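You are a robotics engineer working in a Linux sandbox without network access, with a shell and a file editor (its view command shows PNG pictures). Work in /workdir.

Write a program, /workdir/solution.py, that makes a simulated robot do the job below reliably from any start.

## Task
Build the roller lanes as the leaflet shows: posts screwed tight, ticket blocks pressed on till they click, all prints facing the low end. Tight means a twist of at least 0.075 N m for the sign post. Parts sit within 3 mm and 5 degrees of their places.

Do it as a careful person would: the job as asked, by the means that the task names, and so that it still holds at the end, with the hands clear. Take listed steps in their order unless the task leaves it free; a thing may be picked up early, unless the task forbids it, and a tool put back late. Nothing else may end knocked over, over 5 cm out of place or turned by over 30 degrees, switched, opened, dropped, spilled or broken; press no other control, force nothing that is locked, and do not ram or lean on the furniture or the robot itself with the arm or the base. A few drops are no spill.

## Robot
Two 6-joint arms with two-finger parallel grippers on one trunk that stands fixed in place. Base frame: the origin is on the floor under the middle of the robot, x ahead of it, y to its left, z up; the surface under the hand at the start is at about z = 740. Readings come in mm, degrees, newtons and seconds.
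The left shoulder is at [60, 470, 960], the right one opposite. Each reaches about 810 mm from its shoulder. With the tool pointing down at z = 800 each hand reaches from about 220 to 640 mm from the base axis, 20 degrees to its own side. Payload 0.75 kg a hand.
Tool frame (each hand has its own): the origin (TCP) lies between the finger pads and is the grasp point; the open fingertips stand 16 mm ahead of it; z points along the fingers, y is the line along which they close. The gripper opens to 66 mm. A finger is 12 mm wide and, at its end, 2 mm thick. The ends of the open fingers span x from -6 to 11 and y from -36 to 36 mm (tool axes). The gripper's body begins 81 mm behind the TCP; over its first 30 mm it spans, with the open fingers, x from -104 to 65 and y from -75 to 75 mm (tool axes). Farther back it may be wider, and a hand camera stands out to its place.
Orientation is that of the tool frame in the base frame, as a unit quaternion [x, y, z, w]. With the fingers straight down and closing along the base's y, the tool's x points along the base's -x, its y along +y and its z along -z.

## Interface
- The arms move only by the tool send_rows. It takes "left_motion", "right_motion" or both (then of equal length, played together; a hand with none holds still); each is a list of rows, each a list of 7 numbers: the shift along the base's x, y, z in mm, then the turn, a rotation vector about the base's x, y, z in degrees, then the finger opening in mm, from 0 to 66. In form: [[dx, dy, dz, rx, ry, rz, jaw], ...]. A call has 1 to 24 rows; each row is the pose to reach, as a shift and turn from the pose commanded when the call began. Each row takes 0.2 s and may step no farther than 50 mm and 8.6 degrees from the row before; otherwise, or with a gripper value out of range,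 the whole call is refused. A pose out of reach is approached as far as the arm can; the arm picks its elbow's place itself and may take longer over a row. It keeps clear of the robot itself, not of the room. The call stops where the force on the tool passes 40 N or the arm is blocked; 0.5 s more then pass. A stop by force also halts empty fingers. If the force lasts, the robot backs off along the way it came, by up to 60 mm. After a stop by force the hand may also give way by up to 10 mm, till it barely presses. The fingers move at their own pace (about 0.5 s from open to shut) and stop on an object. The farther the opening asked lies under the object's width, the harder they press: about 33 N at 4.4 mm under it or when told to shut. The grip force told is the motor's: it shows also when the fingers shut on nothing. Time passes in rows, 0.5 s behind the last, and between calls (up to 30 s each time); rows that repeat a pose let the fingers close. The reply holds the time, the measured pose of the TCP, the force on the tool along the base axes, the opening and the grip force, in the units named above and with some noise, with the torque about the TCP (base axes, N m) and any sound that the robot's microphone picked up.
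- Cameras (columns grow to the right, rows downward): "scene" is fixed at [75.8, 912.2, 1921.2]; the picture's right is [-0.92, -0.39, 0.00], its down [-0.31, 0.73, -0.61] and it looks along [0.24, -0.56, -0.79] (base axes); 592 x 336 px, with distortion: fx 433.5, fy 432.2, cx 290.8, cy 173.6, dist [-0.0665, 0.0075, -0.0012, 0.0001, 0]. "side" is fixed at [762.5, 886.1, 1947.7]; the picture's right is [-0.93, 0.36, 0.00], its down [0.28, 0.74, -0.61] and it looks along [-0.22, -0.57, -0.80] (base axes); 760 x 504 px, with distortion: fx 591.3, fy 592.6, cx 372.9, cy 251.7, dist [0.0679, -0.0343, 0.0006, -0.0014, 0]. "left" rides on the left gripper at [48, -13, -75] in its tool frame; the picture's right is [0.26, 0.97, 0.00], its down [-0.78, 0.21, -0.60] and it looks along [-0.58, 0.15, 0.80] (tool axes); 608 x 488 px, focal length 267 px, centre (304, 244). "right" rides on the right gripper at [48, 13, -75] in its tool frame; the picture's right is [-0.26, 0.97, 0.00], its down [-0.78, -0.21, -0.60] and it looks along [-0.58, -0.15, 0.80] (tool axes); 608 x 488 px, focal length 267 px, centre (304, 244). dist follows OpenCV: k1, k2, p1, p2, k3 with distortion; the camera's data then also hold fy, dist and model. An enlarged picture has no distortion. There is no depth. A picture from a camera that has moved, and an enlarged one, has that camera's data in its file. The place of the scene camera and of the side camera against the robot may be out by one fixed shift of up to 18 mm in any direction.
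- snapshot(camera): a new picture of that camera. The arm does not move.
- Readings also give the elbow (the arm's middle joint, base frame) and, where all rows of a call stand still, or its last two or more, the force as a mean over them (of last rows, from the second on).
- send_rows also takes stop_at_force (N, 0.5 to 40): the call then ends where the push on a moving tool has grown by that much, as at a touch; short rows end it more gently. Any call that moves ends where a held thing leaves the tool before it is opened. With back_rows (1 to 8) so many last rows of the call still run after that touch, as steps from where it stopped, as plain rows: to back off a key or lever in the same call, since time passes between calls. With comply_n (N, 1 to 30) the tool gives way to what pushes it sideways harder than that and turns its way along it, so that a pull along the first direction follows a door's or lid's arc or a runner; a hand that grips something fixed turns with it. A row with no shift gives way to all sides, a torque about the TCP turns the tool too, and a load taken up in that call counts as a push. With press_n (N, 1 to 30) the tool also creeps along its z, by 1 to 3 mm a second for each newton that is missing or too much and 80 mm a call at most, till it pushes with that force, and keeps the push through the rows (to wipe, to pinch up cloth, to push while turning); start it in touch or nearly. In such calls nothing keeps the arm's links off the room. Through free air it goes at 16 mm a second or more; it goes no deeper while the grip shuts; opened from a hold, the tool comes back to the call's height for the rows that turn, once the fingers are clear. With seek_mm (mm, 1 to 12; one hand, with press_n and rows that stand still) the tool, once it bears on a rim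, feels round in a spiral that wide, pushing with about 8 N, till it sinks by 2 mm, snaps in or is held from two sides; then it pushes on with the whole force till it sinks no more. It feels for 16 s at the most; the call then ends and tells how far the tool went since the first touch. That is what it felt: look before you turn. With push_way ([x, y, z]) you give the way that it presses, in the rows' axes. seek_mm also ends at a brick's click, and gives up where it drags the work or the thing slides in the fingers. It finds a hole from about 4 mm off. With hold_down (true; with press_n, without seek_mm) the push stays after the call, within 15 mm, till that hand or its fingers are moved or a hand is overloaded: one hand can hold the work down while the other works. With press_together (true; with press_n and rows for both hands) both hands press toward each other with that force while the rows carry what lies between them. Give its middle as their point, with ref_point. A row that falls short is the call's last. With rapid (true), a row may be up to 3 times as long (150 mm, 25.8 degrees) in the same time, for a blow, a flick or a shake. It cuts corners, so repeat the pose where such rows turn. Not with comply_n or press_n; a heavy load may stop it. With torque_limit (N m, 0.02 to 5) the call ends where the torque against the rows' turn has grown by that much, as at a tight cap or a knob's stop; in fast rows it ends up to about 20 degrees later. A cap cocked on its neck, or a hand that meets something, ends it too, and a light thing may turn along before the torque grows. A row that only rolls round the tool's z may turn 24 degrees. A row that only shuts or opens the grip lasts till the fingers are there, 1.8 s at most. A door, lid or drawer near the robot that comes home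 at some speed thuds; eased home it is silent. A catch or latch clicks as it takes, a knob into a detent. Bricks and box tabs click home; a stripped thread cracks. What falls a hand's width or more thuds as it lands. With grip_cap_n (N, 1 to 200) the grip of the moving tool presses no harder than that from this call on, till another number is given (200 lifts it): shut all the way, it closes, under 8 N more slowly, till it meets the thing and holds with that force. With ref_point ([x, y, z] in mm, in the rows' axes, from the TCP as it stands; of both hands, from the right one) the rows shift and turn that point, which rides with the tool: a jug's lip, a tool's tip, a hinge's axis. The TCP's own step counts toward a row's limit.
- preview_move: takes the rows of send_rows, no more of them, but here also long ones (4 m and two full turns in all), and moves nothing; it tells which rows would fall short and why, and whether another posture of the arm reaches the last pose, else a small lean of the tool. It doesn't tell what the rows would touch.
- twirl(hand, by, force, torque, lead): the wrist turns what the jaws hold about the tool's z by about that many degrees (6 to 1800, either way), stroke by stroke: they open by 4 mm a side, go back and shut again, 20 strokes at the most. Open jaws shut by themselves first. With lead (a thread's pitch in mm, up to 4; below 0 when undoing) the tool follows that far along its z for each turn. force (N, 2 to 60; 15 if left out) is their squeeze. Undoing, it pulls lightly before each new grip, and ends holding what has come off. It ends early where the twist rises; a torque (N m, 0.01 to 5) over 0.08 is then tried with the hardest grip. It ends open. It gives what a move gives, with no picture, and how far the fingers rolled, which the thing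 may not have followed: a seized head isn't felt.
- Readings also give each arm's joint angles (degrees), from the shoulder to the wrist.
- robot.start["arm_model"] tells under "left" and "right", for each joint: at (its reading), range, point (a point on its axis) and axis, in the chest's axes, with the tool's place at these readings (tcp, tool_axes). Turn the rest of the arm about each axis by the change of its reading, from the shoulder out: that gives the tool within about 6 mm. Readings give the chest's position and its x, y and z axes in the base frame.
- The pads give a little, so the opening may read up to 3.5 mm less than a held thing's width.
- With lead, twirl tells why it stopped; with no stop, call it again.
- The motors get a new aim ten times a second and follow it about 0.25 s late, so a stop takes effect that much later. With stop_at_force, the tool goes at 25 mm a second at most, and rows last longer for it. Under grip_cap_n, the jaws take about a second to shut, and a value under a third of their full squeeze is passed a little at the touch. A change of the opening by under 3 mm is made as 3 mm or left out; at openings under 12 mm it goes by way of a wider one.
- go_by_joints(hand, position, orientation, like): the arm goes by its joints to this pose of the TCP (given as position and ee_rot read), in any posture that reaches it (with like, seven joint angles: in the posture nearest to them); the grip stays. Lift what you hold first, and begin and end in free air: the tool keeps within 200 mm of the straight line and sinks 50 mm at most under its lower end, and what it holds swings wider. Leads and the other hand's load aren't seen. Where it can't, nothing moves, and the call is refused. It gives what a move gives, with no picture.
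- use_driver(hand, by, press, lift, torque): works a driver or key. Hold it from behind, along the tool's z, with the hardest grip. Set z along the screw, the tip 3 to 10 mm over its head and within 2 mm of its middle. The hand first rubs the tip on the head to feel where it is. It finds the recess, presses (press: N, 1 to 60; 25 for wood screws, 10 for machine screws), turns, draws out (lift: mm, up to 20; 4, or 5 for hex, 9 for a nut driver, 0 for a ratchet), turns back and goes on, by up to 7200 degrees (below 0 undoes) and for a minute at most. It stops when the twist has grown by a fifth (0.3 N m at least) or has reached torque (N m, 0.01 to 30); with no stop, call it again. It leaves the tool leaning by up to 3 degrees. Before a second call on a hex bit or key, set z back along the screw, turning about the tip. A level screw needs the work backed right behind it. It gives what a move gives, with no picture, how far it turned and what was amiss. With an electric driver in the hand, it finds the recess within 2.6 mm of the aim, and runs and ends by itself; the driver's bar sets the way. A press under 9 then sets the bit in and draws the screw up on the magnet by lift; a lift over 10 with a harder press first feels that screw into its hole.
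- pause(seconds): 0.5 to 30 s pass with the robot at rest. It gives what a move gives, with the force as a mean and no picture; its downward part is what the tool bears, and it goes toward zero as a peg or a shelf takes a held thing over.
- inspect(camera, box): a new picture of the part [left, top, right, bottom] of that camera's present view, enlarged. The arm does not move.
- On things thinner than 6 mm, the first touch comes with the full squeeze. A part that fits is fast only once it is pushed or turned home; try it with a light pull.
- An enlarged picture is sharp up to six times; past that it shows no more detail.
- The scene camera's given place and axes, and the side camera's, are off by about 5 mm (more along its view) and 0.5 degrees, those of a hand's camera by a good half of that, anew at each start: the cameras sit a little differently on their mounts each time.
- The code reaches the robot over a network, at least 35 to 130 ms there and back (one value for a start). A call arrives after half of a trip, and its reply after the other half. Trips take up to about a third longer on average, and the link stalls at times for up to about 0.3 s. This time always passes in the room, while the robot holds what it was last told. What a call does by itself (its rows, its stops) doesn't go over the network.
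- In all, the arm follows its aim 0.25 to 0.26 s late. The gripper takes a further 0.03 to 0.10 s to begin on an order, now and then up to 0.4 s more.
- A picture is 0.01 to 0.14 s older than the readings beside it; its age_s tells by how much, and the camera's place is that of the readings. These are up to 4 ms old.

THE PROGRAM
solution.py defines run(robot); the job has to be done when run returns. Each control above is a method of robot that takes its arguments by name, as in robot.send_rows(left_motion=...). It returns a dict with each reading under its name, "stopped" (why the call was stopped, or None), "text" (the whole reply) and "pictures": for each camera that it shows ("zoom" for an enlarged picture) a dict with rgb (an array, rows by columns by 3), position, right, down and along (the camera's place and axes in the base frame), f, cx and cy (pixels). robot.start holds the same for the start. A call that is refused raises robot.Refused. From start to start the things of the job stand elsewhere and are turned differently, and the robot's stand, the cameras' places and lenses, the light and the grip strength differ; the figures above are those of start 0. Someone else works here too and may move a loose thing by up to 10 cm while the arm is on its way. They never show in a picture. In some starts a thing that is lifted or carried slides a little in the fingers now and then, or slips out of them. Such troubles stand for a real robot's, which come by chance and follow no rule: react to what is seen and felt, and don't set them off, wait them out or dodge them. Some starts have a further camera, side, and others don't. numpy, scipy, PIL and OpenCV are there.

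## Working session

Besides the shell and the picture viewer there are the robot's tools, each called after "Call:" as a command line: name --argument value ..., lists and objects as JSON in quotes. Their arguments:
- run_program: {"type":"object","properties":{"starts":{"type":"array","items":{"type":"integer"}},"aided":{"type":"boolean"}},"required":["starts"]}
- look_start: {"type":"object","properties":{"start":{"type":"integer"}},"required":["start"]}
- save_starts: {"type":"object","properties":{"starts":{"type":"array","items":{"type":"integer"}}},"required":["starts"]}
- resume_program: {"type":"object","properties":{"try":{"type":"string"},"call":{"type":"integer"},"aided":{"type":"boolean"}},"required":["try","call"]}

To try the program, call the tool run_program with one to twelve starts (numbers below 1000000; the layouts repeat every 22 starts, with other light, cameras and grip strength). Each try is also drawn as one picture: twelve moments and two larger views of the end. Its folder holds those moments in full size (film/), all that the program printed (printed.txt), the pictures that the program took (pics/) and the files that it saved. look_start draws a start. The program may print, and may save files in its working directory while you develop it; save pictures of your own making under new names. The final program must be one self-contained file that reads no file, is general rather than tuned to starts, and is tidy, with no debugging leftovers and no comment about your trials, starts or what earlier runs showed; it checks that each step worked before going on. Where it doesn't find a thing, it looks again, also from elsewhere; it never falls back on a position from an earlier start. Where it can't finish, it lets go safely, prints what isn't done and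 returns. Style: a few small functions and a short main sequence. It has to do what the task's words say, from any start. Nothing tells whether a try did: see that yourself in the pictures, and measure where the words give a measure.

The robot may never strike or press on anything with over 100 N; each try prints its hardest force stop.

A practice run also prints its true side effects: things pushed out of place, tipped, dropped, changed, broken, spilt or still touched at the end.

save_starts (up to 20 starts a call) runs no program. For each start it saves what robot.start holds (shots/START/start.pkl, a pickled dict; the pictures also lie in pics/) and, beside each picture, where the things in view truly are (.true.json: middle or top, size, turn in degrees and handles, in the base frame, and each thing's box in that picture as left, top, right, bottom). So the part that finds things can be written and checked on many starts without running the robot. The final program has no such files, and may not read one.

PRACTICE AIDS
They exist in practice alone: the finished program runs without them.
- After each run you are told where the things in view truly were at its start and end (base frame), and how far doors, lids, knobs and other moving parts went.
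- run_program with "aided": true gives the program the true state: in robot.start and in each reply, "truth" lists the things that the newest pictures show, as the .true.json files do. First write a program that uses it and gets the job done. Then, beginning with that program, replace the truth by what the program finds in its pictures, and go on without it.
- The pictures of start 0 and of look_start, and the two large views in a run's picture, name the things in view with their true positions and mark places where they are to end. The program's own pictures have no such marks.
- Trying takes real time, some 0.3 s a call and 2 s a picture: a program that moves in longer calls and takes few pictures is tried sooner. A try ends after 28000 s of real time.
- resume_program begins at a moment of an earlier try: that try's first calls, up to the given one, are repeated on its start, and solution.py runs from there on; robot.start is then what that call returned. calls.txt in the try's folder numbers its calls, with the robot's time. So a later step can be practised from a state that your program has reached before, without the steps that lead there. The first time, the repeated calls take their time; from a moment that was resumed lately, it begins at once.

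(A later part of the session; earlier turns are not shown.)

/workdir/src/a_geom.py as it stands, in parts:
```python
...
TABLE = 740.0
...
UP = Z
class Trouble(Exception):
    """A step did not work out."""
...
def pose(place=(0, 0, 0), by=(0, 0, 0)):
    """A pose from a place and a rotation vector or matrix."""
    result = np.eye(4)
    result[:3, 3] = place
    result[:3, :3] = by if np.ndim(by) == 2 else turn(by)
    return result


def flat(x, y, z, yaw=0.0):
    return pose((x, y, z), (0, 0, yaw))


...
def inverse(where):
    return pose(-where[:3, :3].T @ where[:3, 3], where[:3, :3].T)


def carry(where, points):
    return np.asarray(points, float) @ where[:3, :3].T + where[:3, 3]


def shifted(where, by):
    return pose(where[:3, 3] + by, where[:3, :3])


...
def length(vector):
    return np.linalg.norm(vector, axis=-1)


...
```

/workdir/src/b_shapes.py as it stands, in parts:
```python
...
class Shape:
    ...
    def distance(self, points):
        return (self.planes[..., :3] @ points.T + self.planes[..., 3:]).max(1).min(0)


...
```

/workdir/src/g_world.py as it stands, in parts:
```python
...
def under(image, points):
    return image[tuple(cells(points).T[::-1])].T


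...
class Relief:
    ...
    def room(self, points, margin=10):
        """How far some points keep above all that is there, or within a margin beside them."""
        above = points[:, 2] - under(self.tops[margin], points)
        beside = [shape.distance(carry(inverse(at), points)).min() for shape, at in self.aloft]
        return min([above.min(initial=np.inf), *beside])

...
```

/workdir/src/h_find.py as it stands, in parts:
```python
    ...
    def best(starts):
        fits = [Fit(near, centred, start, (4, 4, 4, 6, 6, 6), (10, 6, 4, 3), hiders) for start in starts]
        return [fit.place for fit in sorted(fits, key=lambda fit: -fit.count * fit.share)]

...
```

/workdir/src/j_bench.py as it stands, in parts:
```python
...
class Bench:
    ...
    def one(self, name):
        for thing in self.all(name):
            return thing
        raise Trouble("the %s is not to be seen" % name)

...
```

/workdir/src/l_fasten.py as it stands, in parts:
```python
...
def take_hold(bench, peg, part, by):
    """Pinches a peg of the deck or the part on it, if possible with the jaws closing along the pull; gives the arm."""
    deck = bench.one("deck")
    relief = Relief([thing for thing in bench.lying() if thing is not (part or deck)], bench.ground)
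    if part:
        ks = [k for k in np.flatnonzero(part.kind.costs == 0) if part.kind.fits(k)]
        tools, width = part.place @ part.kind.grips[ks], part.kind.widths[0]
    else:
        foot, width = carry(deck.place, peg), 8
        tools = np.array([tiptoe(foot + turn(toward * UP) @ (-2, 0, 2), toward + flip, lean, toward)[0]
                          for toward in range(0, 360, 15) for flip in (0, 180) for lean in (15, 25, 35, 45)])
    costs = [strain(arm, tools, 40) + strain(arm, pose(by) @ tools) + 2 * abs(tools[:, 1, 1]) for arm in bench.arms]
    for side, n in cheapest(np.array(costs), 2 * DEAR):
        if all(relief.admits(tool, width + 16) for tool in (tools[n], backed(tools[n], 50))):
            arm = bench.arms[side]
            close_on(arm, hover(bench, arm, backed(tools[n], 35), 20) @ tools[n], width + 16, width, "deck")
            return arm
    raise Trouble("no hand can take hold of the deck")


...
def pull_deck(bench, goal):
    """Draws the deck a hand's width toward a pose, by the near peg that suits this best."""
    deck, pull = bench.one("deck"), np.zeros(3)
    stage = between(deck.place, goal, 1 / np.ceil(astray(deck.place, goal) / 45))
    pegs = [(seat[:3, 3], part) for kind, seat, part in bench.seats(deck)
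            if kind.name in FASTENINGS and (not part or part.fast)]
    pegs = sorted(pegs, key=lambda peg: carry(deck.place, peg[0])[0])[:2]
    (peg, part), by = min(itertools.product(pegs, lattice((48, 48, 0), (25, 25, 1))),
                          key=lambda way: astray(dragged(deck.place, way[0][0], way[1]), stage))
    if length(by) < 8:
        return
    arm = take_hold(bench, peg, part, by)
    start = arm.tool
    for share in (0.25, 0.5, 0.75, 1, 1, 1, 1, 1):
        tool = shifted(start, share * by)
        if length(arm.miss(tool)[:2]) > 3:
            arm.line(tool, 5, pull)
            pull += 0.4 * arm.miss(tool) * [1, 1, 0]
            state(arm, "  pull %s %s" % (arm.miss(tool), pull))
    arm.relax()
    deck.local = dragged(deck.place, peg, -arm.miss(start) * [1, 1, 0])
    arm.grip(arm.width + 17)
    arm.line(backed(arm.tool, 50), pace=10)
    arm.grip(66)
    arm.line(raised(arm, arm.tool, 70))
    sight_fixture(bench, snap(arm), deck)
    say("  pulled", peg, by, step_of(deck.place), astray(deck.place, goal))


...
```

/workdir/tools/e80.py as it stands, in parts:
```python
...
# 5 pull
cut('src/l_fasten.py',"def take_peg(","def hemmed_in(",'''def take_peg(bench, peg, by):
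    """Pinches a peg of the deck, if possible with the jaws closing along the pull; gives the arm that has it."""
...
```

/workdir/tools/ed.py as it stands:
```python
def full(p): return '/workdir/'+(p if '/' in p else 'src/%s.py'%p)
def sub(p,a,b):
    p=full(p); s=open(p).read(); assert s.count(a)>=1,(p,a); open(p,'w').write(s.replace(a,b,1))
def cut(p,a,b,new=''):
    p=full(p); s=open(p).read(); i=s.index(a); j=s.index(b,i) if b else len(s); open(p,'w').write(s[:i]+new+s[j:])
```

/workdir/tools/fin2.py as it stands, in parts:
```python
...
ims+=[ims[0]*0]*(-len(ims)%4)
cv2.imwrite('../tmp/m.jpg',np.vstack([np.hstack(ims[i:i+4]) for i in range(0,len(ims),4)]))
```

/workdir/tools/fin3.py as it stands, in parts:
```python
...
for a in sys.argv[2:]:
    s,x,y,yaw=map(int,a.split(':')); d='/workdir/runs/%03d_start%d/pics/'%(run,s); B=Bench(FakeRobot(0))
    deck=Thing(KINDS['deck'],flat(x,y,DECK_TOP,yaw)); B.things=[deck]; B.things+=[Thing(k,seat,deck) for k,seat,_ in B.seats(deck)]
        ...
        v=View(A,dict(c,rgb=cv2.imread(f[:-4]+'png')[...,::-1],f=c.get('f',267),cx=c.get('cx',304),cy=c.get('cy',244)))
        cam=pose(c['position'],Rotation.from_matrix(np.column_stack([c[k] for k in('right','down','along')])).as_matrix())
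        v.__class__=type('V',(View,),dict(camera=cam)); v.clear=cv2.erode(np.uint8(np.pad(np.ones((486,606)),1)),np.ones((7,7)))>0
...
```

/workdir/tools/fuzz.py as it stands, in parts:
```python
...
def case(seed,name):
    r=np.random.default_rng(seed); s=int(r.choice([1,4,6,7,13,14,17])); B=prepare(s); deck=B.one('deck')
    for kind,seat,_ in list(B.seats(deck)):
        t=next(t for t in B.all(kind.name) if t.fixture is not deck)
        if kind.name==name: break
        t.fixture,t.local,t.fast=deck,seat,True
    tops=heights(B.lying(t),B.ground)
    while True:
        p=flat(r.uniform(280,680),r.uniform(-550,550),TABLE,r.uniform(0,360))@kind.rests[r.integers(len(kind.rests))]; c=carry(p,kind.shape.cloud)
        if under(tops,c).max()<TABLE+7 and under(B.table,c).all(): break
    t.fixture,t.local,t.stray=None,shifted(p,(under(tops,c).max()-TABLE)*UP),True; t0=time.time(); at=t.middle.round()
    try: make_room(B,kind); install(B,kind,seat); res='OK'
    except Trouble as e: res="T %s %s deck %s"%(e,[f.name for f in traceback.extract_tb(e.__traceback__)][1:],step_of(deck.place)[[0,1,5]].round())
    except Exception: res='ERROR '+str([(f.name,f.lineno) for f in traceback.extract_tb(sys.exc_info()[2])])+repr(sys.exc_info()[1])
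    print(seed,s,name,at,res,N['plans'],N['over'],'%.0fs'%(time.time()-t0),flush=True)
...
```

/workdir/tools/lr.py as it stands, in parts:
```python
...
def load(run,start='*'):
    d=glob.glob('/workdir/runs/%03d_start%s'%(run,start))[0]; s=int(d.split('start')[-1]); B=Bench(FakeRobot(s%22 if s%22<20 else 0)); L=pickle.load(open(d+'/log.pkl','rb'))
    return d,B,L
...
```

```bash
cd /workdir/tools; python3 - <<'EOF'
from ed import *
sub('g_world','shape.distance(carry(inverse(at), points)).min() for shape, at in self.aloft]','shape.distance(carry(inverse(at), points)).min(initial=np.inf) for shape, at in self.aloft]')
sub('l_fasten','''    """Pinches a peg of the deck or the part on it, if possible with the jaws closing along the pull; gives the arm."""''','''    """Pinches a peg of the deck or the part on it, best with the jaws closing along the pull; gives the arm, if any."""''')
sub('l_fasten','''    raise Trouble("no hand can take hold of the deck")
''','')
sub('l_fasten','''    if length(by) < 8:
        return
    arm = take_hold(bench, peg, part, by)
''','''    if length(by) < 8 or not (arm := take_hold(bench, peg, part, by)):
        return
''')
sub('tools/fuzz.py','''    t.fixture,t.local,t.stray=None,shifted(p,(under(tops,c).max()-TABLE)*UP),True;''','''    if seed>=100:
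        f=B.one(r.choice(['deck','deck','holder'])).middle+r.uniform(-150,150,3)
        p=flat(*f[:2],TABLE,r.uniform(0,360))@pose(by=r.normal(0,18,3))@kind.rests[r.integers(len(kind.rests))]; c=carry(p,kind.shape.cloud)
    t.fixture,t.local,t.stray=None,shifted(p,(under(tops,c)-c[:,2]).max()*UP),True;''')
EOF
export OMP_NUM_THREADS=1; (python3 fuzz.py 15 16 stop & python3 fuzz.py 18 19 header; wait); (timeout 520 python3 fuzz.py 100 110 rail post stop "yellow block" header roller & timeout 520 python3 fuzz.py 110 120 rail post stop "orange block" header roller; wait) > ../tmp/fuzz.txt; grep -c " OK " ../tmp/fuzz.txt; grep -v "^spot\| OK " ../tmp/fuzz.txt | cut -c1-250
```

```text
spot 5.4716115036289406 2.992611087500273 [447.61 114.75 761.    -0.    -0.   -93.04] [419.61 126.75 761.    -0.    -0.   -93.04]
18 17 header [668.  70. 746.] T the header is out of reach ['install'] deck [448. 115. -93.]  0 3s
15 17 stop [420. -35. 744.] T the stop lay badly ['install'] deck [448. 115. -93.]  h4.5n 0 9s
119
112 4 header [419. 181. 830.] T the header lay badly ['install'] deck [405.  78. -88.]  0 1s
   beyond range -6 left ['case', 'install', 'pick', 'line', 'follow'] [  64.    9.  131.  -64.   24. -178.] 305.0
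```

```bash
cd /workdir/tools; python3 strip.py /workdir/solution.py; cd ..; cp -r src bak/src_r58; cp solution.py bak/solution_058.py; diff bak/solution_056.py solution.py; head -22 solution.py; grep -n -i "print(\|#\|trial\|debug\|pickle\|sleep" solution.py | cut -c1-130; python3 -c "import solution"
```

```text
2305 lines; 0 over 120; []
unused []
  unused in admits {'margin'}
854c854
<         beside = [shape.distance(carry(inverse(at), points)).min() for shape, at in self.aloft]
---
>         beside = [shape.distance(carry(inverse(at), points)).min(initial=np.inf) for shape, at in self.aloft]
1162a1163
>         closing = np.arange(opening - 9, kind.widths[k] + 3, -9)
1166c1167
<                 and all(self.relief.admits(tool, less, -5, 0) for less in range(opening - 9, kind.widths[k] + 3, -9)))
---
>                 and all(self.relief.admits(tool, less, -5, 0) for less in closing))
2115c2116
<     """Pinches a peg of the deck or the part on it, if possible with the jaws closing along the pull; gives the arm."""
---
>     """Pinches a peg of the deck or the part on it, best with the jaws closing along the pull; gives the arm, if any."""
2131d2131
<     raise Trouble("no hand can take hold of the deck")
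2156c2156
<     if length(by) < 8:
---
>     if length(by) < 8 or not (arm := take_hold(bench, peg, part, by)):
2158d2157
<     arm = take_hold(bench, peg, part, by)
"""Builds the roller lane unit with two soft arms, guided by the hand cameras.

Lengths are in mm, angles in degrees, poses are 4x4 matrices in the base frame.
"""
import itertools
from collections import namedtuple
from contextlib import suppress
from copy import copy
from functools import cached_property, lru_cache

import cv2
import numpy as np
from scipy.optimize import least_squares
from scipy.spatial import ConvexHull
from scipy.spatial.transform import Rotation

TABLE = 740.0
X, Y, Z = np.eye(3)
UP = Z


class Trouble(Exception):
26:# ---------------------------------------------------------------- geometry
103:# ---------------------------------------------------------------- shapes
200:# ---------------------------------------------------------------- the gripper and the parts
245:# ---------------------------------------------------------------- arms
457:# ---------------------------------------------------------------- pictures
662:# ---------------------------------------------------------------- calibration
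691:# ---------------------------------------------------------------- the things on the table
880:# ---------------------------------------------------------------- finding things
1091:# ---------------------------------------------------------------- planning
1304:# ---------------------------------------------------------------- knowing the table
1564:    arm, here, trial = view.arm, view.tool, copy(view)
1567:        trial.read = arm.joints(tool) - arm.offsets
1568:        shown = min(len(trial.samples(shape, place)[0]), 450)
1676:# ---------------------------------------------------------------- handling
1987:# ---------------------------------------------------------------- fastening
2071:# ---------------------------------------------------------------- moving the deck
2203:# ---------------------------------------------------------------- the job
2290:    print("Not done:", ", ".join(words) or ("taking the hands away" if bench.all("deck") else "the whole job"))
2300:            print("Trouble:", trouble)
```

Call:
run_program --starts '[194,195,196,197,198,199,200,201]'

```text
start 194: the program ran to its end; ended at 2054 s after 1115 calls; force stops 0; side effects: none; picture: runs/058_start194/film.png
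truly, at the start (base frame, mm): lane deck middle [515.0, 10.0, 756.0], turned 102.0 degrees; side rail middle [474.0, -183.0, 778.0], turned -89.0 degrees; side rail middle [476.0, -233.0, 778.0], turned -89.0 degrees; side rail middle [477.0, -283.0, 778.0], turned -89.0 degrees; roller middle [392.0, 352.0, 757.0], turned -90.0 degrees; roller middle [386.0, 462.0, 751.0], turned 165.0 degrees; roller middle [526.0, 353.0, 757.0], turned 91.0 degrees; roller middle [469.0, 210.0, 757.0], turned 99.0 degrees; roller middle [318.0, 35.0, 751.0], turned -87.0 degrees; roller middle [317.0, 207.0, 751.0], turned -47.0 degrees; roller middle [311.0, 330.0, 751.0], turned -112.0 degrees; roller middle [619.0, 226.0, 751.0], turned 63.0 degrees; front stop middle [394.0, -370.0, 774.0], turned -89.0 degrees; front stop middle [444.0, -368.0, 774.0], turned -89.0 degrees; header sign middle [723.0, -318.0, 765.0], turned 33.0 degrees; sign post middle [518.0, -342.0, 815.0], turned -89.0 degrees
truly, at the end (base frame, mm): lane deck middle [413.0, -2.0, 756.0], turned 89.0 degrees; side rail middle [414.0, 94.0, 783.0], turned 89.0 degrees; side rail middle [411.0, -98.0, 783.0], turned 89.0 degrees; side rail middle [413.0, -1.0, 783.0], turned 89.0 degrees; roller middle [377.0, 46.0, 790.0], turned 89.0 degrees; roller middle [375.0, -50.0, 790.0], turned -91.0 degrees; roller middle [425.0, -50.0, 785.0], turned 89.0 degrees; roller middle [473.0, 47.0, 780.0], turned 89.0 degrees; roller middle [329.0, 48.0, 795.0], turned 89.0 degrees; roller middle [425.0, 46.0, 785.0], turned 89.0 degrees; roller middle [472.0, -52.0, 780.0], turned 89.0 degrees; roller middle [328.0, -49.0, 795.0], turned 90.0 degrees; front stop middle [506.0, -50.0, 797.0], turned 89.0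 degrees; front stop middle [507.0, 47.0, 797.0], turned -91.0 degrees; header sign middle [289.0, 1.0, 886.0], turned 89.0 degrees; sign post middle [286.0, -48.0, 821.0], turned -61.0 degrees

start 195: the program ran to its end; ended at 2312 s after 1256 calls; force stops 0; side effects: none; picture: runs/058_start195/film.png
truly, at the start (base frame, mm): lane deck middle [489.0, -122.0, 756.0], turned -86.0 degrees; side rail middle [484.0, -292.0, 778.0], turned -88.0 degrees; side rail middle [486.0, -342.0, 778.0], turned -88.0 degrees; side rail middle [488.0, -392.0, 778.0], turned -88.0 degrees; roller middle [338.0, 300.0, 751.0], turned 91.0 degrees; roller middle [667.0, 213.0, 751.0], turned 176.0 degrees; roller middle [484.0, 319.0, 756.0], turned -116.0 degrees; roller middle [311.0, 268.0, 751.0], turned -98.0 degrees; roller middle [452.0, 12.0, 751.0], turned -155.0 degrees; roller middle [305.0, 113.0, 751.0], turned -57.0 degrees; roller middle [679.0, 141.0, 751.0], turned 153.0 degrees; roller middle [575.0, 314.0, 756.0], turned 36.0 degrees; front stop middle [406.0, -480.0, 774.0], turned -88.0 degrees; front stop middle [456.0, -478.0, 774.0], turned -88.0 degrees; header sign middle [569.0, -617.0, 765.0], turned 157.0 degrees; sign post middle [530.0, -450.0, 815.0], turned -88.0 degrees
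truly, at the end (base frame, mm): lane deck middle [488.0, -123.0, 756.0], turned -86.0 degrees; side rail middle [481.0, -27.0, 783.0], turned -86.0 degrees; side rail middle [488.0, -123.0, 783.0], turned -86.0 degrees; side rail middle [494.0, -218.0, 783.0], turned -86.0 degrees; roller middle [480.0, -170.0, 785.0], turned 94.0 degrees; roller middle [432.0, -173.0, 780.0], turned 94.0 degrees; roller middle [568.0, -69.0, 795.0], turned -86.0 degrees; roller middle [520.0, -71.0, 790.0], turned 94.0 degrees; roller middle [425.0, -79.0, 780.0], turned -86.0 degrees; roller middle [575.0, -164.0, 795.0], turned 94.0 degrees; roller middle [473.0, -76.0, 785.0], turned 94.0 degrees; roller middle [527.0, -167.0, 790.0], turned -86.0 degrees; front stop middle [391.0, -80.0, 797.0], turned -86.0 degrees; front stop middle [398.0, -175.0, 797.0], turned 94.0 degrees; header sign middle [611.0, -114.0, 886.0], turned -86.0 degrees; sign post middle [611.0, -67.0, 821.0], turned 19.0 degrees
Trouble: the fingers are not true on the post

start 196: the program ran to its end; ended at 2109 s after 1151 calls; force stops 0; side effects: none; picture: runs/058_start196/film.png
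truly, at the start (base frame, mm): lane deck middle [409.0, 143.0, 756.0], turned -78.0 degrees; side rail middle [397.0, -55.0, 778.0], turned -90.0 degrees; side rail middle [398.0, -105.0, 778.0], turned -90.0 degrees; side rail middle [398.0, -155.0, 778.0], turned -90.0 degrees; roller middle [342.0, 502.0, 757.0], turned -90.0 degrees; roller middle [296.0, 613.0, 751.0], turned 43.0 degrees; roller middle [590.0, 573.0, 751.0], turned -148.0 degrees; roller middle [498.0, 502.0, 757.0], turned -90.0 degrees; roller middle [288.0, 269.0, 751.0], turned -15.0 degrees; roller middle [406.0, 636.0, 751.0], turned -41.0 degrees; roller middle [446.0, 378.0, 757.0], turned -90.0 degrees; roller middle [675.0, 97.0, 751.0], turned 173.0 degrees; front stop middle [313.0, -240.0, 774.0], turned -90.0 degrees; front stop middle [363.0, -240.0, 774.0], turned -90.0 degrees; header sign middle [701.0, -235.0, 765.0], turned 59.0 degrees; sign post middle [438.0, -215.0, 815.0], turned -90.0 degrees
truly, at the end (base frame, mm): lane deck middle [409.0, 143.0, 756.0], turned -78.0 degrees; side rail middle [409.0, 143.0, 783.0], turned -78.0 degrees; side rail middle [390.0, 237.0, 783.0], turned -78.0 degrees; side rail middle [429.0, 49.0, 783.0], turned -78.0 degrees; roller middle [360.0, 85.0, 780.0], turned 102.0 degrees; roller middle [482.0, 207.0, 795.0], turned -79.0 degrees; roller middle [453.0, 104.0, 790.0], turned -78.0 degrees; roller middle [388.0, 188.0, 785.0], turned 101.0 degrees; roller middle [341.0, 178.0, 780.0], turned -79.0 degrees; roller middle [435.0, 197.0, 790.0], turned 101.0 degrees; roller middle [501.0, 114.0, 795.0], turned -78.0 degrees; roller middle [407.0, 93.0, 785.0], turned 102.0 degrees; front stop middle [307.0, 170.0, 797.0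], turned -79.0 degrees; front stop middle [327.0, 78.0, 797.0], turned 102.0 degrees; header sign middle [531.0, 167.0, 886.0], turned -78.0 degrees; sign post middle [522.0, 215.0, 821.0], turned -90.0 degrees
Trouble: the left arm was stopped: stopped in row 4 (left hand): the held thing left the tool; the commanded pose is now the measured one
Trouble: something is in the way to the header

start 197: the program ran to its end; ended at 2619 s after 1484 calls; force stops 0; side effects: none; picture: runs/058_start197/film.png
truly, at the start (base frame, mm): lane deck middle [526.0, 44.0, 756.0], turned -92.0 degrees; side rail middle [496.0, -125.0, 778.0], turned -85.0 degrees; side rail middle [500.0, -175.0, 778.0], turned -85.0 degrees; side rail middle [505.0, -225.0, 778.0], turned -85.0 degrees; roller middle [379.0, 345.0, 751.0], turned -73.0 degrees; roller middle [650.0, 505.0, 751.0], turned -176.0 degrees; roller middle [726.0, 382.0, 751.0], turned -135.0 degrees; roller middle [515.0, 534.0, 751.0], turned -170.0 degrees; roller middle [444.0, 272.0, 757.0], turned -92.0 degrees; roller middle [496.0, 270.0, 757.0], turned -92.0 degrees; roller middle [623.0, 310.0, 757.0], turned 94.0 degrees; roller middle [442.0, 443.0, 757.0], turned 0.0 degrees; front stop middle [427.0, -317.0, 774.0], turned -85.0 degrees; front stop middle [477.0, -313.0, 774.0], turned -85.0 degrees; header sign middle [788.0, -303.0, 765.0], turned 176.0 degrees; sign post middle [549.0, -282.0, 815.0], turned -85.0 degrees
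truly, at the end (base frame, mm): lane deck middle [462.0, 72.0, 756.0], turned -92.0 degrees; side rail middle [459.0, -24.0, 783.0], turned -92.0 degrees; side rail middle [462.0, 72.0, 783.0], turned -92.0 degrees; side rail middle [465.0, 168.0, 784.0], turned -92.0 degrees; roller middle [547.0, 116.0, 795.0], turned -92.0 degrees; roller middle [545.0, 21.0, 795.0], turned 88.0 degrees; roller middle [401.0, 25.0, 780.0], turned 88.0 degrees; roller middle [499.0, 117.0, 790.0], turned 88.0 degrees; roller middle [452.0, 119.0, 785.0], turned 88.0 degrees; roller middle [497.0, 23.0, 790.0], turned -92.0 degrees; roller middle [404.0, 120.0, 780.0], turned 88.0 degrees; roller middle [449.0, 24.0, 785.0], turned 88.0 degrees; front stop middle [367.0, 28.0, 797.0], turned 88.0 degrees; front stop middle [369.0, 125.0, 797.0], turned -92.0 degrees; header sign middle [586.0, 68.0, 886.0], turned -92.0 degrees; sign post middle [587.0, 21.0, 821.0], turned -128.0 degrees
Trouble: the right arm was stopped: stopped in row 4 (right hand): the held thing left the tool; the commanded pose is now the measured one
Trouble: the right arm was stopped: stopped in row 4 (right hand): the held thing left the tool; the commanded pose is now the measured one
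Trouble: the roller is not where it was
Trouble: the orange block is not where it was

start 198: the program ran to its end; ended at 1965 s after 1077 calls; force stops 0; side effects: none; picture: runs/058_start198/film.png
truly, at the start (base frame, mm): lane deck middle [496.0, 57.0, 756.0], turned 3.0 degrees; side rail middle [378.0, -150.0, 778.0], turned -82.0 degrees; side rail middle [384.0, -200.0, 778.0], turned -82.0 degrees; side rail middle [391.0, -249.0, 778.0], turned -82.0 degrees; roller middle [449.0, 361.0, 758.0], turned 100.0 degrees; roller middle [371.0, 379.0, 757.0], turned -94.0 degrees; roller middle [292.0, 271.0, 754.0], turned -159.0 degrees; roller middle [558.0, 278.0, 751.0], turned -99.0 degrees; roller middle [315.0, 132.0, 751.0], turned 27.0 degrees; roller middle [303.0, 34.0, 751.0], turned -51.0 degrees; roller middle [485.0, 506.0, 751.0], turned 159.0 degrees; roller middle [498.0, 278.0, 757.0], turned -90.0 degrees; front stop middle [318.0, -345.0, 774.0], turned -82.0 degrees; front stop middle [368.0, -338.0, 774.0], turned -82.0 degrees; header sign middle [720.0, -166.0, 765.0], turned 127.0 degrees; sign post middle [439.0, -304.0, 815.0], turned -82.0 degrees
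truly, at the end (base frame, mm): lane deck middle [467.0, 57.0, 756.0], turned 2.0 degrees; side rail middle [371.0, 54.0, 783.0], turned 3.0 degrees; side rail middle [467.0, 58.0, 783.0], turned 2.0 degrees; side rail middle [563.0, 62.0, 783.0], turned 3.0 degrees; roller middle [515.0, 47.0, 785.0], turned 2.0 degrees; roller middle [418.0, 92.0, 790.0], turned -178.0 degrees; roller middle [517.0, 0.0, 780.0], turned 2.0 degrees; roller middle [419.0, 43.0, 785.0], turned 2.0 degrees; roller middle [512.0, 144.0, 795.0], turned 2.0 degrees; roller middle [416.0, 140.0, 795.0], turned -178.0 degrees; roller middle [421.0, -5.0, 780.0], turned -178.0 degrees; roller middle [515.0, 95.0, 790.0], turned 2.0 degrees; front stop middle [423.0, -38.0, 797.0], turned 2.0 degrees; front stop middle [521.0, -34.0, 797.0], turned 2.0 degrees; header sign middle [463.0, 182.0, 886.0], turned 2.0 degrees; sign post middle [414.0, 181.0, 821.0], turned -117.0 degrees
Trouble: the roller is not where it was

start 199: the program ran to its end; ended at 2071 s after 1093 calls; force stops 0; side effects: none; picture: runs/058_start199/film.png
truly, at the start (base frame, mm): lane deck middle [420.0, -153.0, 756.0], turned 91.0 degrees; side rail middle [501.0, -361.0, 778.0], turned -110.0 degrees; side rail middle [484.0, -408.0, 778.0], turned -110.0 degrees; side rail middle [467.0, -455.0, 778.0], turned -110.0 degrees; roller middle [273.0, 90.0, 751.0], turned -88.0 degrees; roller middle [587.0, 121.0, 751.0], turned -64.0 degrees; roller middle [516.0, 252.0, 757.0], turned 95.0 degrees; roller middle [378.0, -6.0, 751.0], turned -2.0 degrees; roller middle [324.0, 295.0, 754.0], turned 82.0 degrees; roller middle [388.0, 148.0, 757.0], turned -54.0 degrees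; roller middle [388.0, 299.0, 754.0], turned 76.0 degrees; roller middle [498.0, 78.0, 757.0], turned -90.0 degrees; front stop middle [358.0, -506.0, 774.0], turned -110.0 degrees; front stop middle [405.0, -523.0, 774.0], turned -110.0 degrees; header sign middle [655.0, -512.0, 765.0], turned -92.0 degrees; sign post middle [484.0, -525.0, 815.0], turned -110.0 degrees
truly, at the end (base frame, mm): lane deck middle [420.0, -153.0, 756.0], turned 91.0 degrees; side rail middle [417.0, -57.0, 783.0], turned 92.0 degrees; side rail middle [420.0, -153.0, 783.0], turned 91.0 degrees; side rail middle [422.0, -249.0, 783.0], turned 91.0 degrees; roller middle [481.0, -199.0, 780.0], turned -89.0 degrees; roller middle [383.0, -106.0, 790.0], turned -89.0 degrees; roller middle [337.0, -202.0, 795.0], turned 91.0 degrees; roller middle [478.0, -102.0, 780.0], turned 92.0 degrees; roller middle [431.0, -106.0, 785.0], turned -88.0 degrees; roller middle [385.0, -201.0, 790.0], turned 91.0 degrees; roller middle [433.0, -200.0, 785.0], turned 91.0 degrees; roller middle [334.0, -108.0, 795.0], turned -88.0 degrees; front stop middle [513.0, -102.0, 797.0], turned 91.0 degrees; front stop middle [515.0, -200.0, 797.0], turned 91.0 degrees; header sign middle [296.0, -155.0, 886.0], turned 92.0 degrees; sign post middle [293.0, -108.0, 821.0], turned -102.0 degrees
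Trouble: the orange block went on badly

start 200: the program ran to its end; ended at 1835 s after 1009 calls; force stops 0; side effects: none; picture: runs/058_start200/film.png
truly, at the start (base frame, mm): lane deck middle [530.0, -9.0, 756.0], turned -89.0 degrees; side rail middle [502.0, -182.0, 778.0], turned -89.0 degrees; side rail middle [503.0, -232.0, 778.0], turned -89.0 degrees; side rail middle [504.0, -282.0, 778.0], turned -89.0 degrees; roller middle [392.0, 352.0, 757.0], turned -90.0 degrees; roller middle [528.0, 459.0, 751.0], turned 5.0 degrees; roller middle [496.0, 352.0, 757.0], turned -90.0 degrees; roller middle [590.0, 293.0, 755.0], turned -177.0 degrees; roller middle [330.0, 387.0, 751.0], turned 74.0 degrees; roller middle [441.0, 178.0, 757.0], turned -97.0 degrees; roller middle [533.0, 188.0, 758.0], turned -55.0 degrees; roller middle [672.0, 181.0, 751.0], turned 62.0 degrees; front stop middle [421.0, -369.0, 774.0], turned -89.0 degrees; front stop middle [471.0, -367.0, 774.0], turned -89.0 degrees; header sign middle [405.0, -501.0, 765.0], turned -23.0 degrees; sign post middle [545.0, -341.0, 815.0], turned -89.0 degrees
truly, at the end (base frame, mm): lane deck middle [424.0, -41.0, 756.0], turned -92.0 degrees; side rail middle [420.0, -137.0, 783.0], turned -92.0 degrees; side rail middle [424.0, -41.0, 783.0], turned -92.0 degrees; side rail middle [428.0, 55.0, 783.0], turned -92.0 degrees; roller middle [510.0, 3.0, 795.0], turned 88.0 degrees; roller middle [462.0, 4.0, 790.0], turned 88.0 degrees; roller middle [414.0, 7.0, 785.0], turned -92.0 degrees; roller middle [366.0, 8.0, 780.0], turned 88.0 degrees; roller middle [409.0, -90.0, 785.0], turned 88.0 degrees; roller middle [457.0, -92.0, 790.0],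 turned -92.0 degrees; roller middle [506.0, -93.0, 795.0], turned -92.0 degrees; roller middle [363.0, -89.0, 780.0], turned 88.0 degrees; front stop middle [329.0, -85.0, 797.0], turned -92.0 degrees; front stop middle [332.0, 11.0, 797.0], turned -92.0 degrees; header sign middle [548.0, -45.0, 886.0], turned -92.0 degrees; sign post middle [548.0, -93.0, 821.0], turned -122.0 degrees

start 201: the program ran to its end; ended at 2471 s after 1317 calls; force stops 0; side effects: none; picture: runs/058_start201/film.png
truly, at the start (base frame, mm): lane deck middle [527.0, 7.0, 756.0], turned -95.0 degrees; side rail middle [429.0, -197.0, 778.0], turned -88.0 degrees; side rail middle [431.0, -247.0, 778.0], turned -88.0 degrees; side rail middle [432.0, -297.0, 778.0], turned -88.0 degrees; roller middle [344.0, 241.0, 754.0], turned -153.0 degrees; roller middle [444.0, 352.0, 757.0], turned -90.0 degrees; roller middle [404.0, 443.0, 754.0], turned -89.0 degrees; roller middle [575.0, 187.0, 756.0], turned 175.0 degrees; roller middle [458.0, 273.0, 757.0], turned 8.0 degrees; roller middle [668.0, 289.0, 751.0], turned -135.0 degrees; roller middle [306.0, 348.0, 751.0], turned -54.0 degrees; roller middle [527.0, 479.0, 751.0], turned -29.0 degrees; front stop middle [350.0, -385.0, 774.0], turned -88.0 degrees; front stop middle [400.0, -383.0, 774.0], turned -88.0 degrees; header sign middle [662.0, -200.0, 765.0], turned -6.0 degrees; sign post middle [474.0, -356.0, 815.0], turned -88.0 degrees
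truly, at the end (base frame, mm): lane deck middle [431.0, -33.0, 756.0], turned -94.0 degrees; side rail middle [424.0, -129.0, 783.0], turned -94.0 degrees; side rail middle [438.0, 63.0, 783.0], turned -94.0 degrees; side rail middle [431.0, -33.0, 783.0], turned -94.0 degrees; roller middle [416.0, -80.0, 785.0], turned -94.0 degrees; roller middle [519.0, 8.0, 795.0], turned 86.0 degrees; roller middle [512.0, -88.0, 795.0], turned -94.0 degrees; roller middle [367.0, -78.0, 780.0], turned 86.0 degrees; roller middle [471.0, 12.0, 790.0], turned -94.0 degrees; roller middle [374.0, 19.0, 780.0], turned 86.0 degrees; roller middle [463.0, -85.0, 790.0], turned 86.0 degrees; roller middle [422.0, 15.0, 785.0], turned 86.0 degrees; front stop middle [334.0, -73.0, 797.0], turned -94.0 degrees; front stop middle [341.0, 23.0, 797.0], turned 86.0 degrees; header sign middle [555.0, -41.0, 886.0], turned -94.0 degrees; sign post middle [554.0, -90.0, 821.0], turned 26.0 degrees
Trouble: the fingers are not true on the post
Trouble: the roller is not where it was
Trouble: something is in the way to the roller
```

```bash
cd /workdir/tools; cmp ../solution.py ../bak/solution_058.py && echo same; A="194:413:-2:89 195:488:-123:-86 196:409:143:-78 197:462:72:-92 198:467:57:2 199:420:-153:91 200:424:-41:-92 201:431:-33:-94"; python3 fin2.py 58 $A; python3 fin3.py 58 $A; cd ..; grep -l "not true on the post" runs/0[45]*/printed.txt runs/0[45]*/out.txt; for f in $(grep -l "not true on the post" runs/0[45]*/out.txt | tail -4); do echo $f; grep -B4 "not true on the post" $f | cut -c1-150; done
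```

```text
same
194 yellow 4 [-0.4  0.9 -0.1 -0.4] orange 4 [-0.3  0.5 -0.1 -0.3]
195 yellow 8 [ 0.2  0.6  0.  -1.1] orange 7 [0.2 0.4 0.  0.3]
196 yellow 7 [-0.3  0.5 -0.  -0.1] orange 7 [-0.   0.4 -0.  -0. ]
197 yellow 8 [-0.1  0.8 -0.  -0.4] orange 6 [-0.2  0.7 -0.1 -1.8]
198 yellow 5 [-0.4  0.2  0.1  0.1] orange 3 [-0.4 -0.1 -0.   0. ]
199 yellow 3 [ 0.2  1.2 -0.1  0.6] orange 3 [ 0.   1.1 -0.1 -0.1]
200 yellow 7 [ 0.2  0.6 -0.  -0.1] orange 5 [-0.   0.7 -0.   0.8]
201 yellow 7 [-0.1  1.1 -0.  -0.5] orange 6 [ 0.   0.9 -0.1 -0.2]
runs/056_start184/printed.txt
runs/058_start195/printed.txt
runs/058_start201/printed.txt
runs/040_start72/out.txt
runs/042_start100/out.txt
runs/040_start72/out.txt
  stroke 1056 [-0.12  0.33  2.16] [-2.21 -3.28 -0.26] F [-7.3 -8.2  2.6] M [0.05, -0.08, 0.28] w 13.4 33.1  
  stroke 1152 [ 0.53 -0.59 -0.09] [-5.37 -0.26 -0.76] F [-4.9 -7.9  1.4] M [-0.1, -0.09, 0.16] w 13.4 32.9  
  stroke 1248 [-0.51 -0.01  0.25] [-5.22  1.61 -1.83] F [ -7.2 -11.    3. ] M [0.14, -0.06, 0.17] w 13.4 33.3  
  stroke 1344 [-1.31 -0.29 -1.  ] [-5.11  3.35 -0.71] F [ -5.6 -10.4   1.8] M [0.06, -0.08, 0.1] w 13.4 32.5  
TROUBLE the fingers are not true on the post [('build', 2152), ('screw', 1946)]
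runs/042_start100/out.txt
    [s030]
  empty [ 0.81  2.79 -1.68]
  stroke 72 [ 0.11  0.67 -0.64] [-1.94  1.75 -3.07] F [-10.4   3.    2.9] M [0.07, -0.24, 0.09] w 13.4 32.9  
  stroke 144 [-0.7   0.12 -0.32] [-2.24  2.63 -4.42] F [-7.7  1.9  2.7] M [0.0, -0.49, 0.14] w 13.2 33.3  
TROUBLE the fingers are not true on the post [('build', 2176), ('screw', 1968)]
```

View /workdir/tmp/m.jpg

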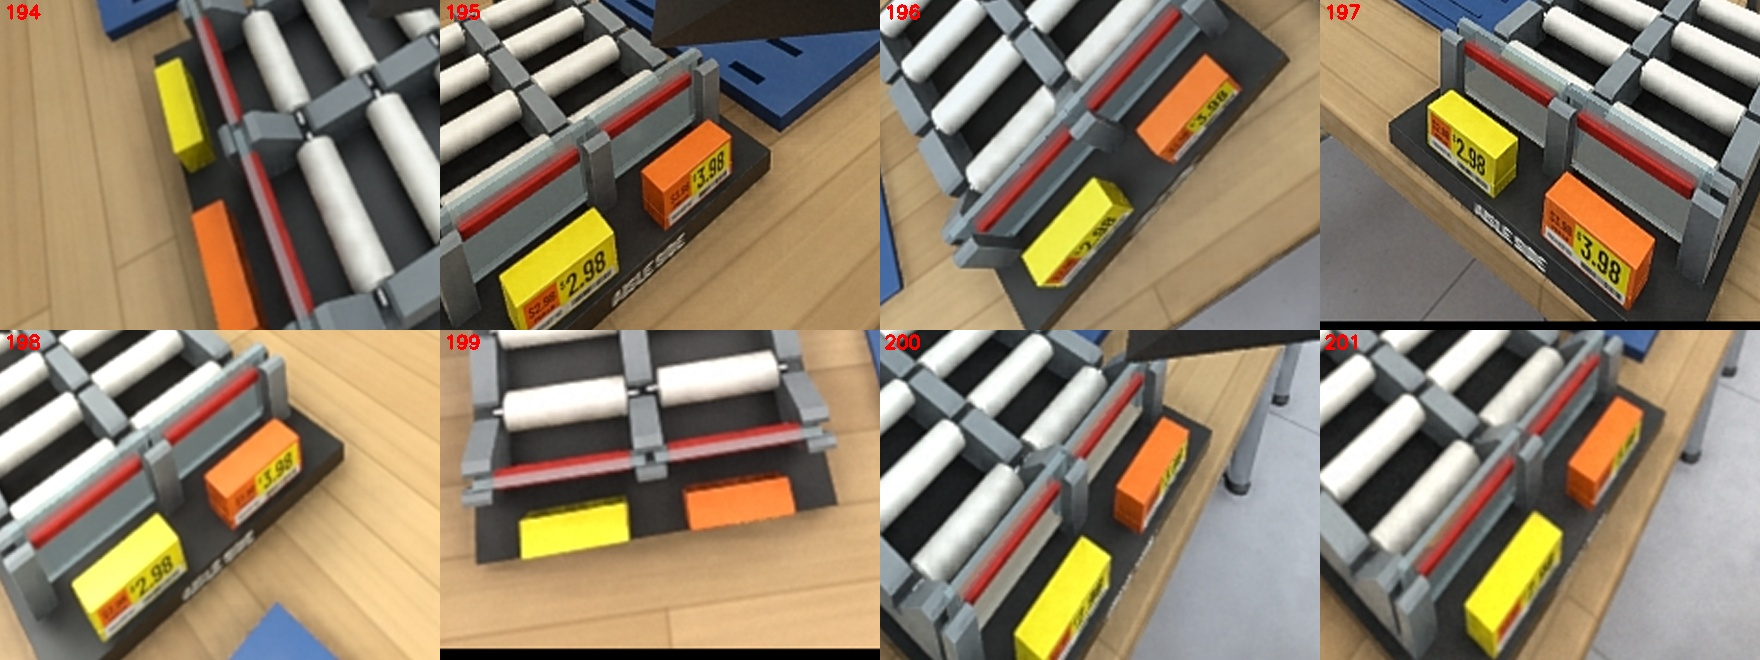

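```bash
cd /workdir/tools; cat > fin4.py <<'EOF'
"""the blocks' backs, squarely as the late hand pictures allow, and the last film frame"""
import sys,glob,json,cv2,numpy as np
rows=[]
for a in sys.argv[1:]:
    run,s,x,y,yaw=map(int,a.split(':')); d='/workdir/runs/%03d_start%d/'%(run,s)
    im=cv2.imread(sorted(glob.glob(d+'film/*'))[-1]); hsv=cv2.cvtColor(im,cv2.COLOR_BGR2HSV)
    m=((abs(hsv[...,0].astype(int)-29)<5)&(hsv[...,1]>150)&(hsv[...,2]>120)).astype(np.float32); dk=(hsv[...,2]<80).astype(np.float32)
    v,u=np.unravel_index((cv2.blur(m,(9,9))*cv2.blur(dk,(41,41))).argmax(),m.shape); k=6*592/im.shape[1]
    c=cv2.warpAffine(im,np.array([[k,0,260-k*u],[0,k,210-k*v]]),(520,420),flags=cv2.INTER_CUBIC); cv2.putText(c,str(s),(4,18),0,.6,(0,0,255),2)
    up=np.array([-np.sin(np.radians(yaw)),np.cos(np.radians(yaw)),0]); p=np.array([x,y,780])-120*up; best=None
    for f in sorted(glob.glob(d+'pics/*.json'),key=lambda f:int(f.split('/')[-1].split('_')[0]))[-10:]:
        j=json.load(open(f)); w=p-np.array(j['position']); q=np.array([w@j[n] for n in('right','down','along')]); uv=q[:2]/q[2]*267+(304,244)
        score=-abs((w/np.linalg.norm(w))@up-.5)-0.01*max(0,uv[1]-150)-0.02*max(0,40-uv[1])
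        if best is None or score>best[0]: best=score,f,uv,q[2]
    _,f,uv,z=best; k=z/267*2.3
    rows.append(np.vstack([c,cv2.warpAffine(cv2.imread(f[:-4]+'png'),np.array([[k,0,260-k*uv[0]],[0,k,190-k*uv[1]]]),(520,380),flags=cv2.INTER_CUBIC)]))
cv2.imwrite('../tmp/m.jpg',np.hstack(rows))
EOF
python3 fin4.py 56:177:420:-153:91 58:194:413:-2:89 58:199:420:-153:91
```

```text
(no output)
```

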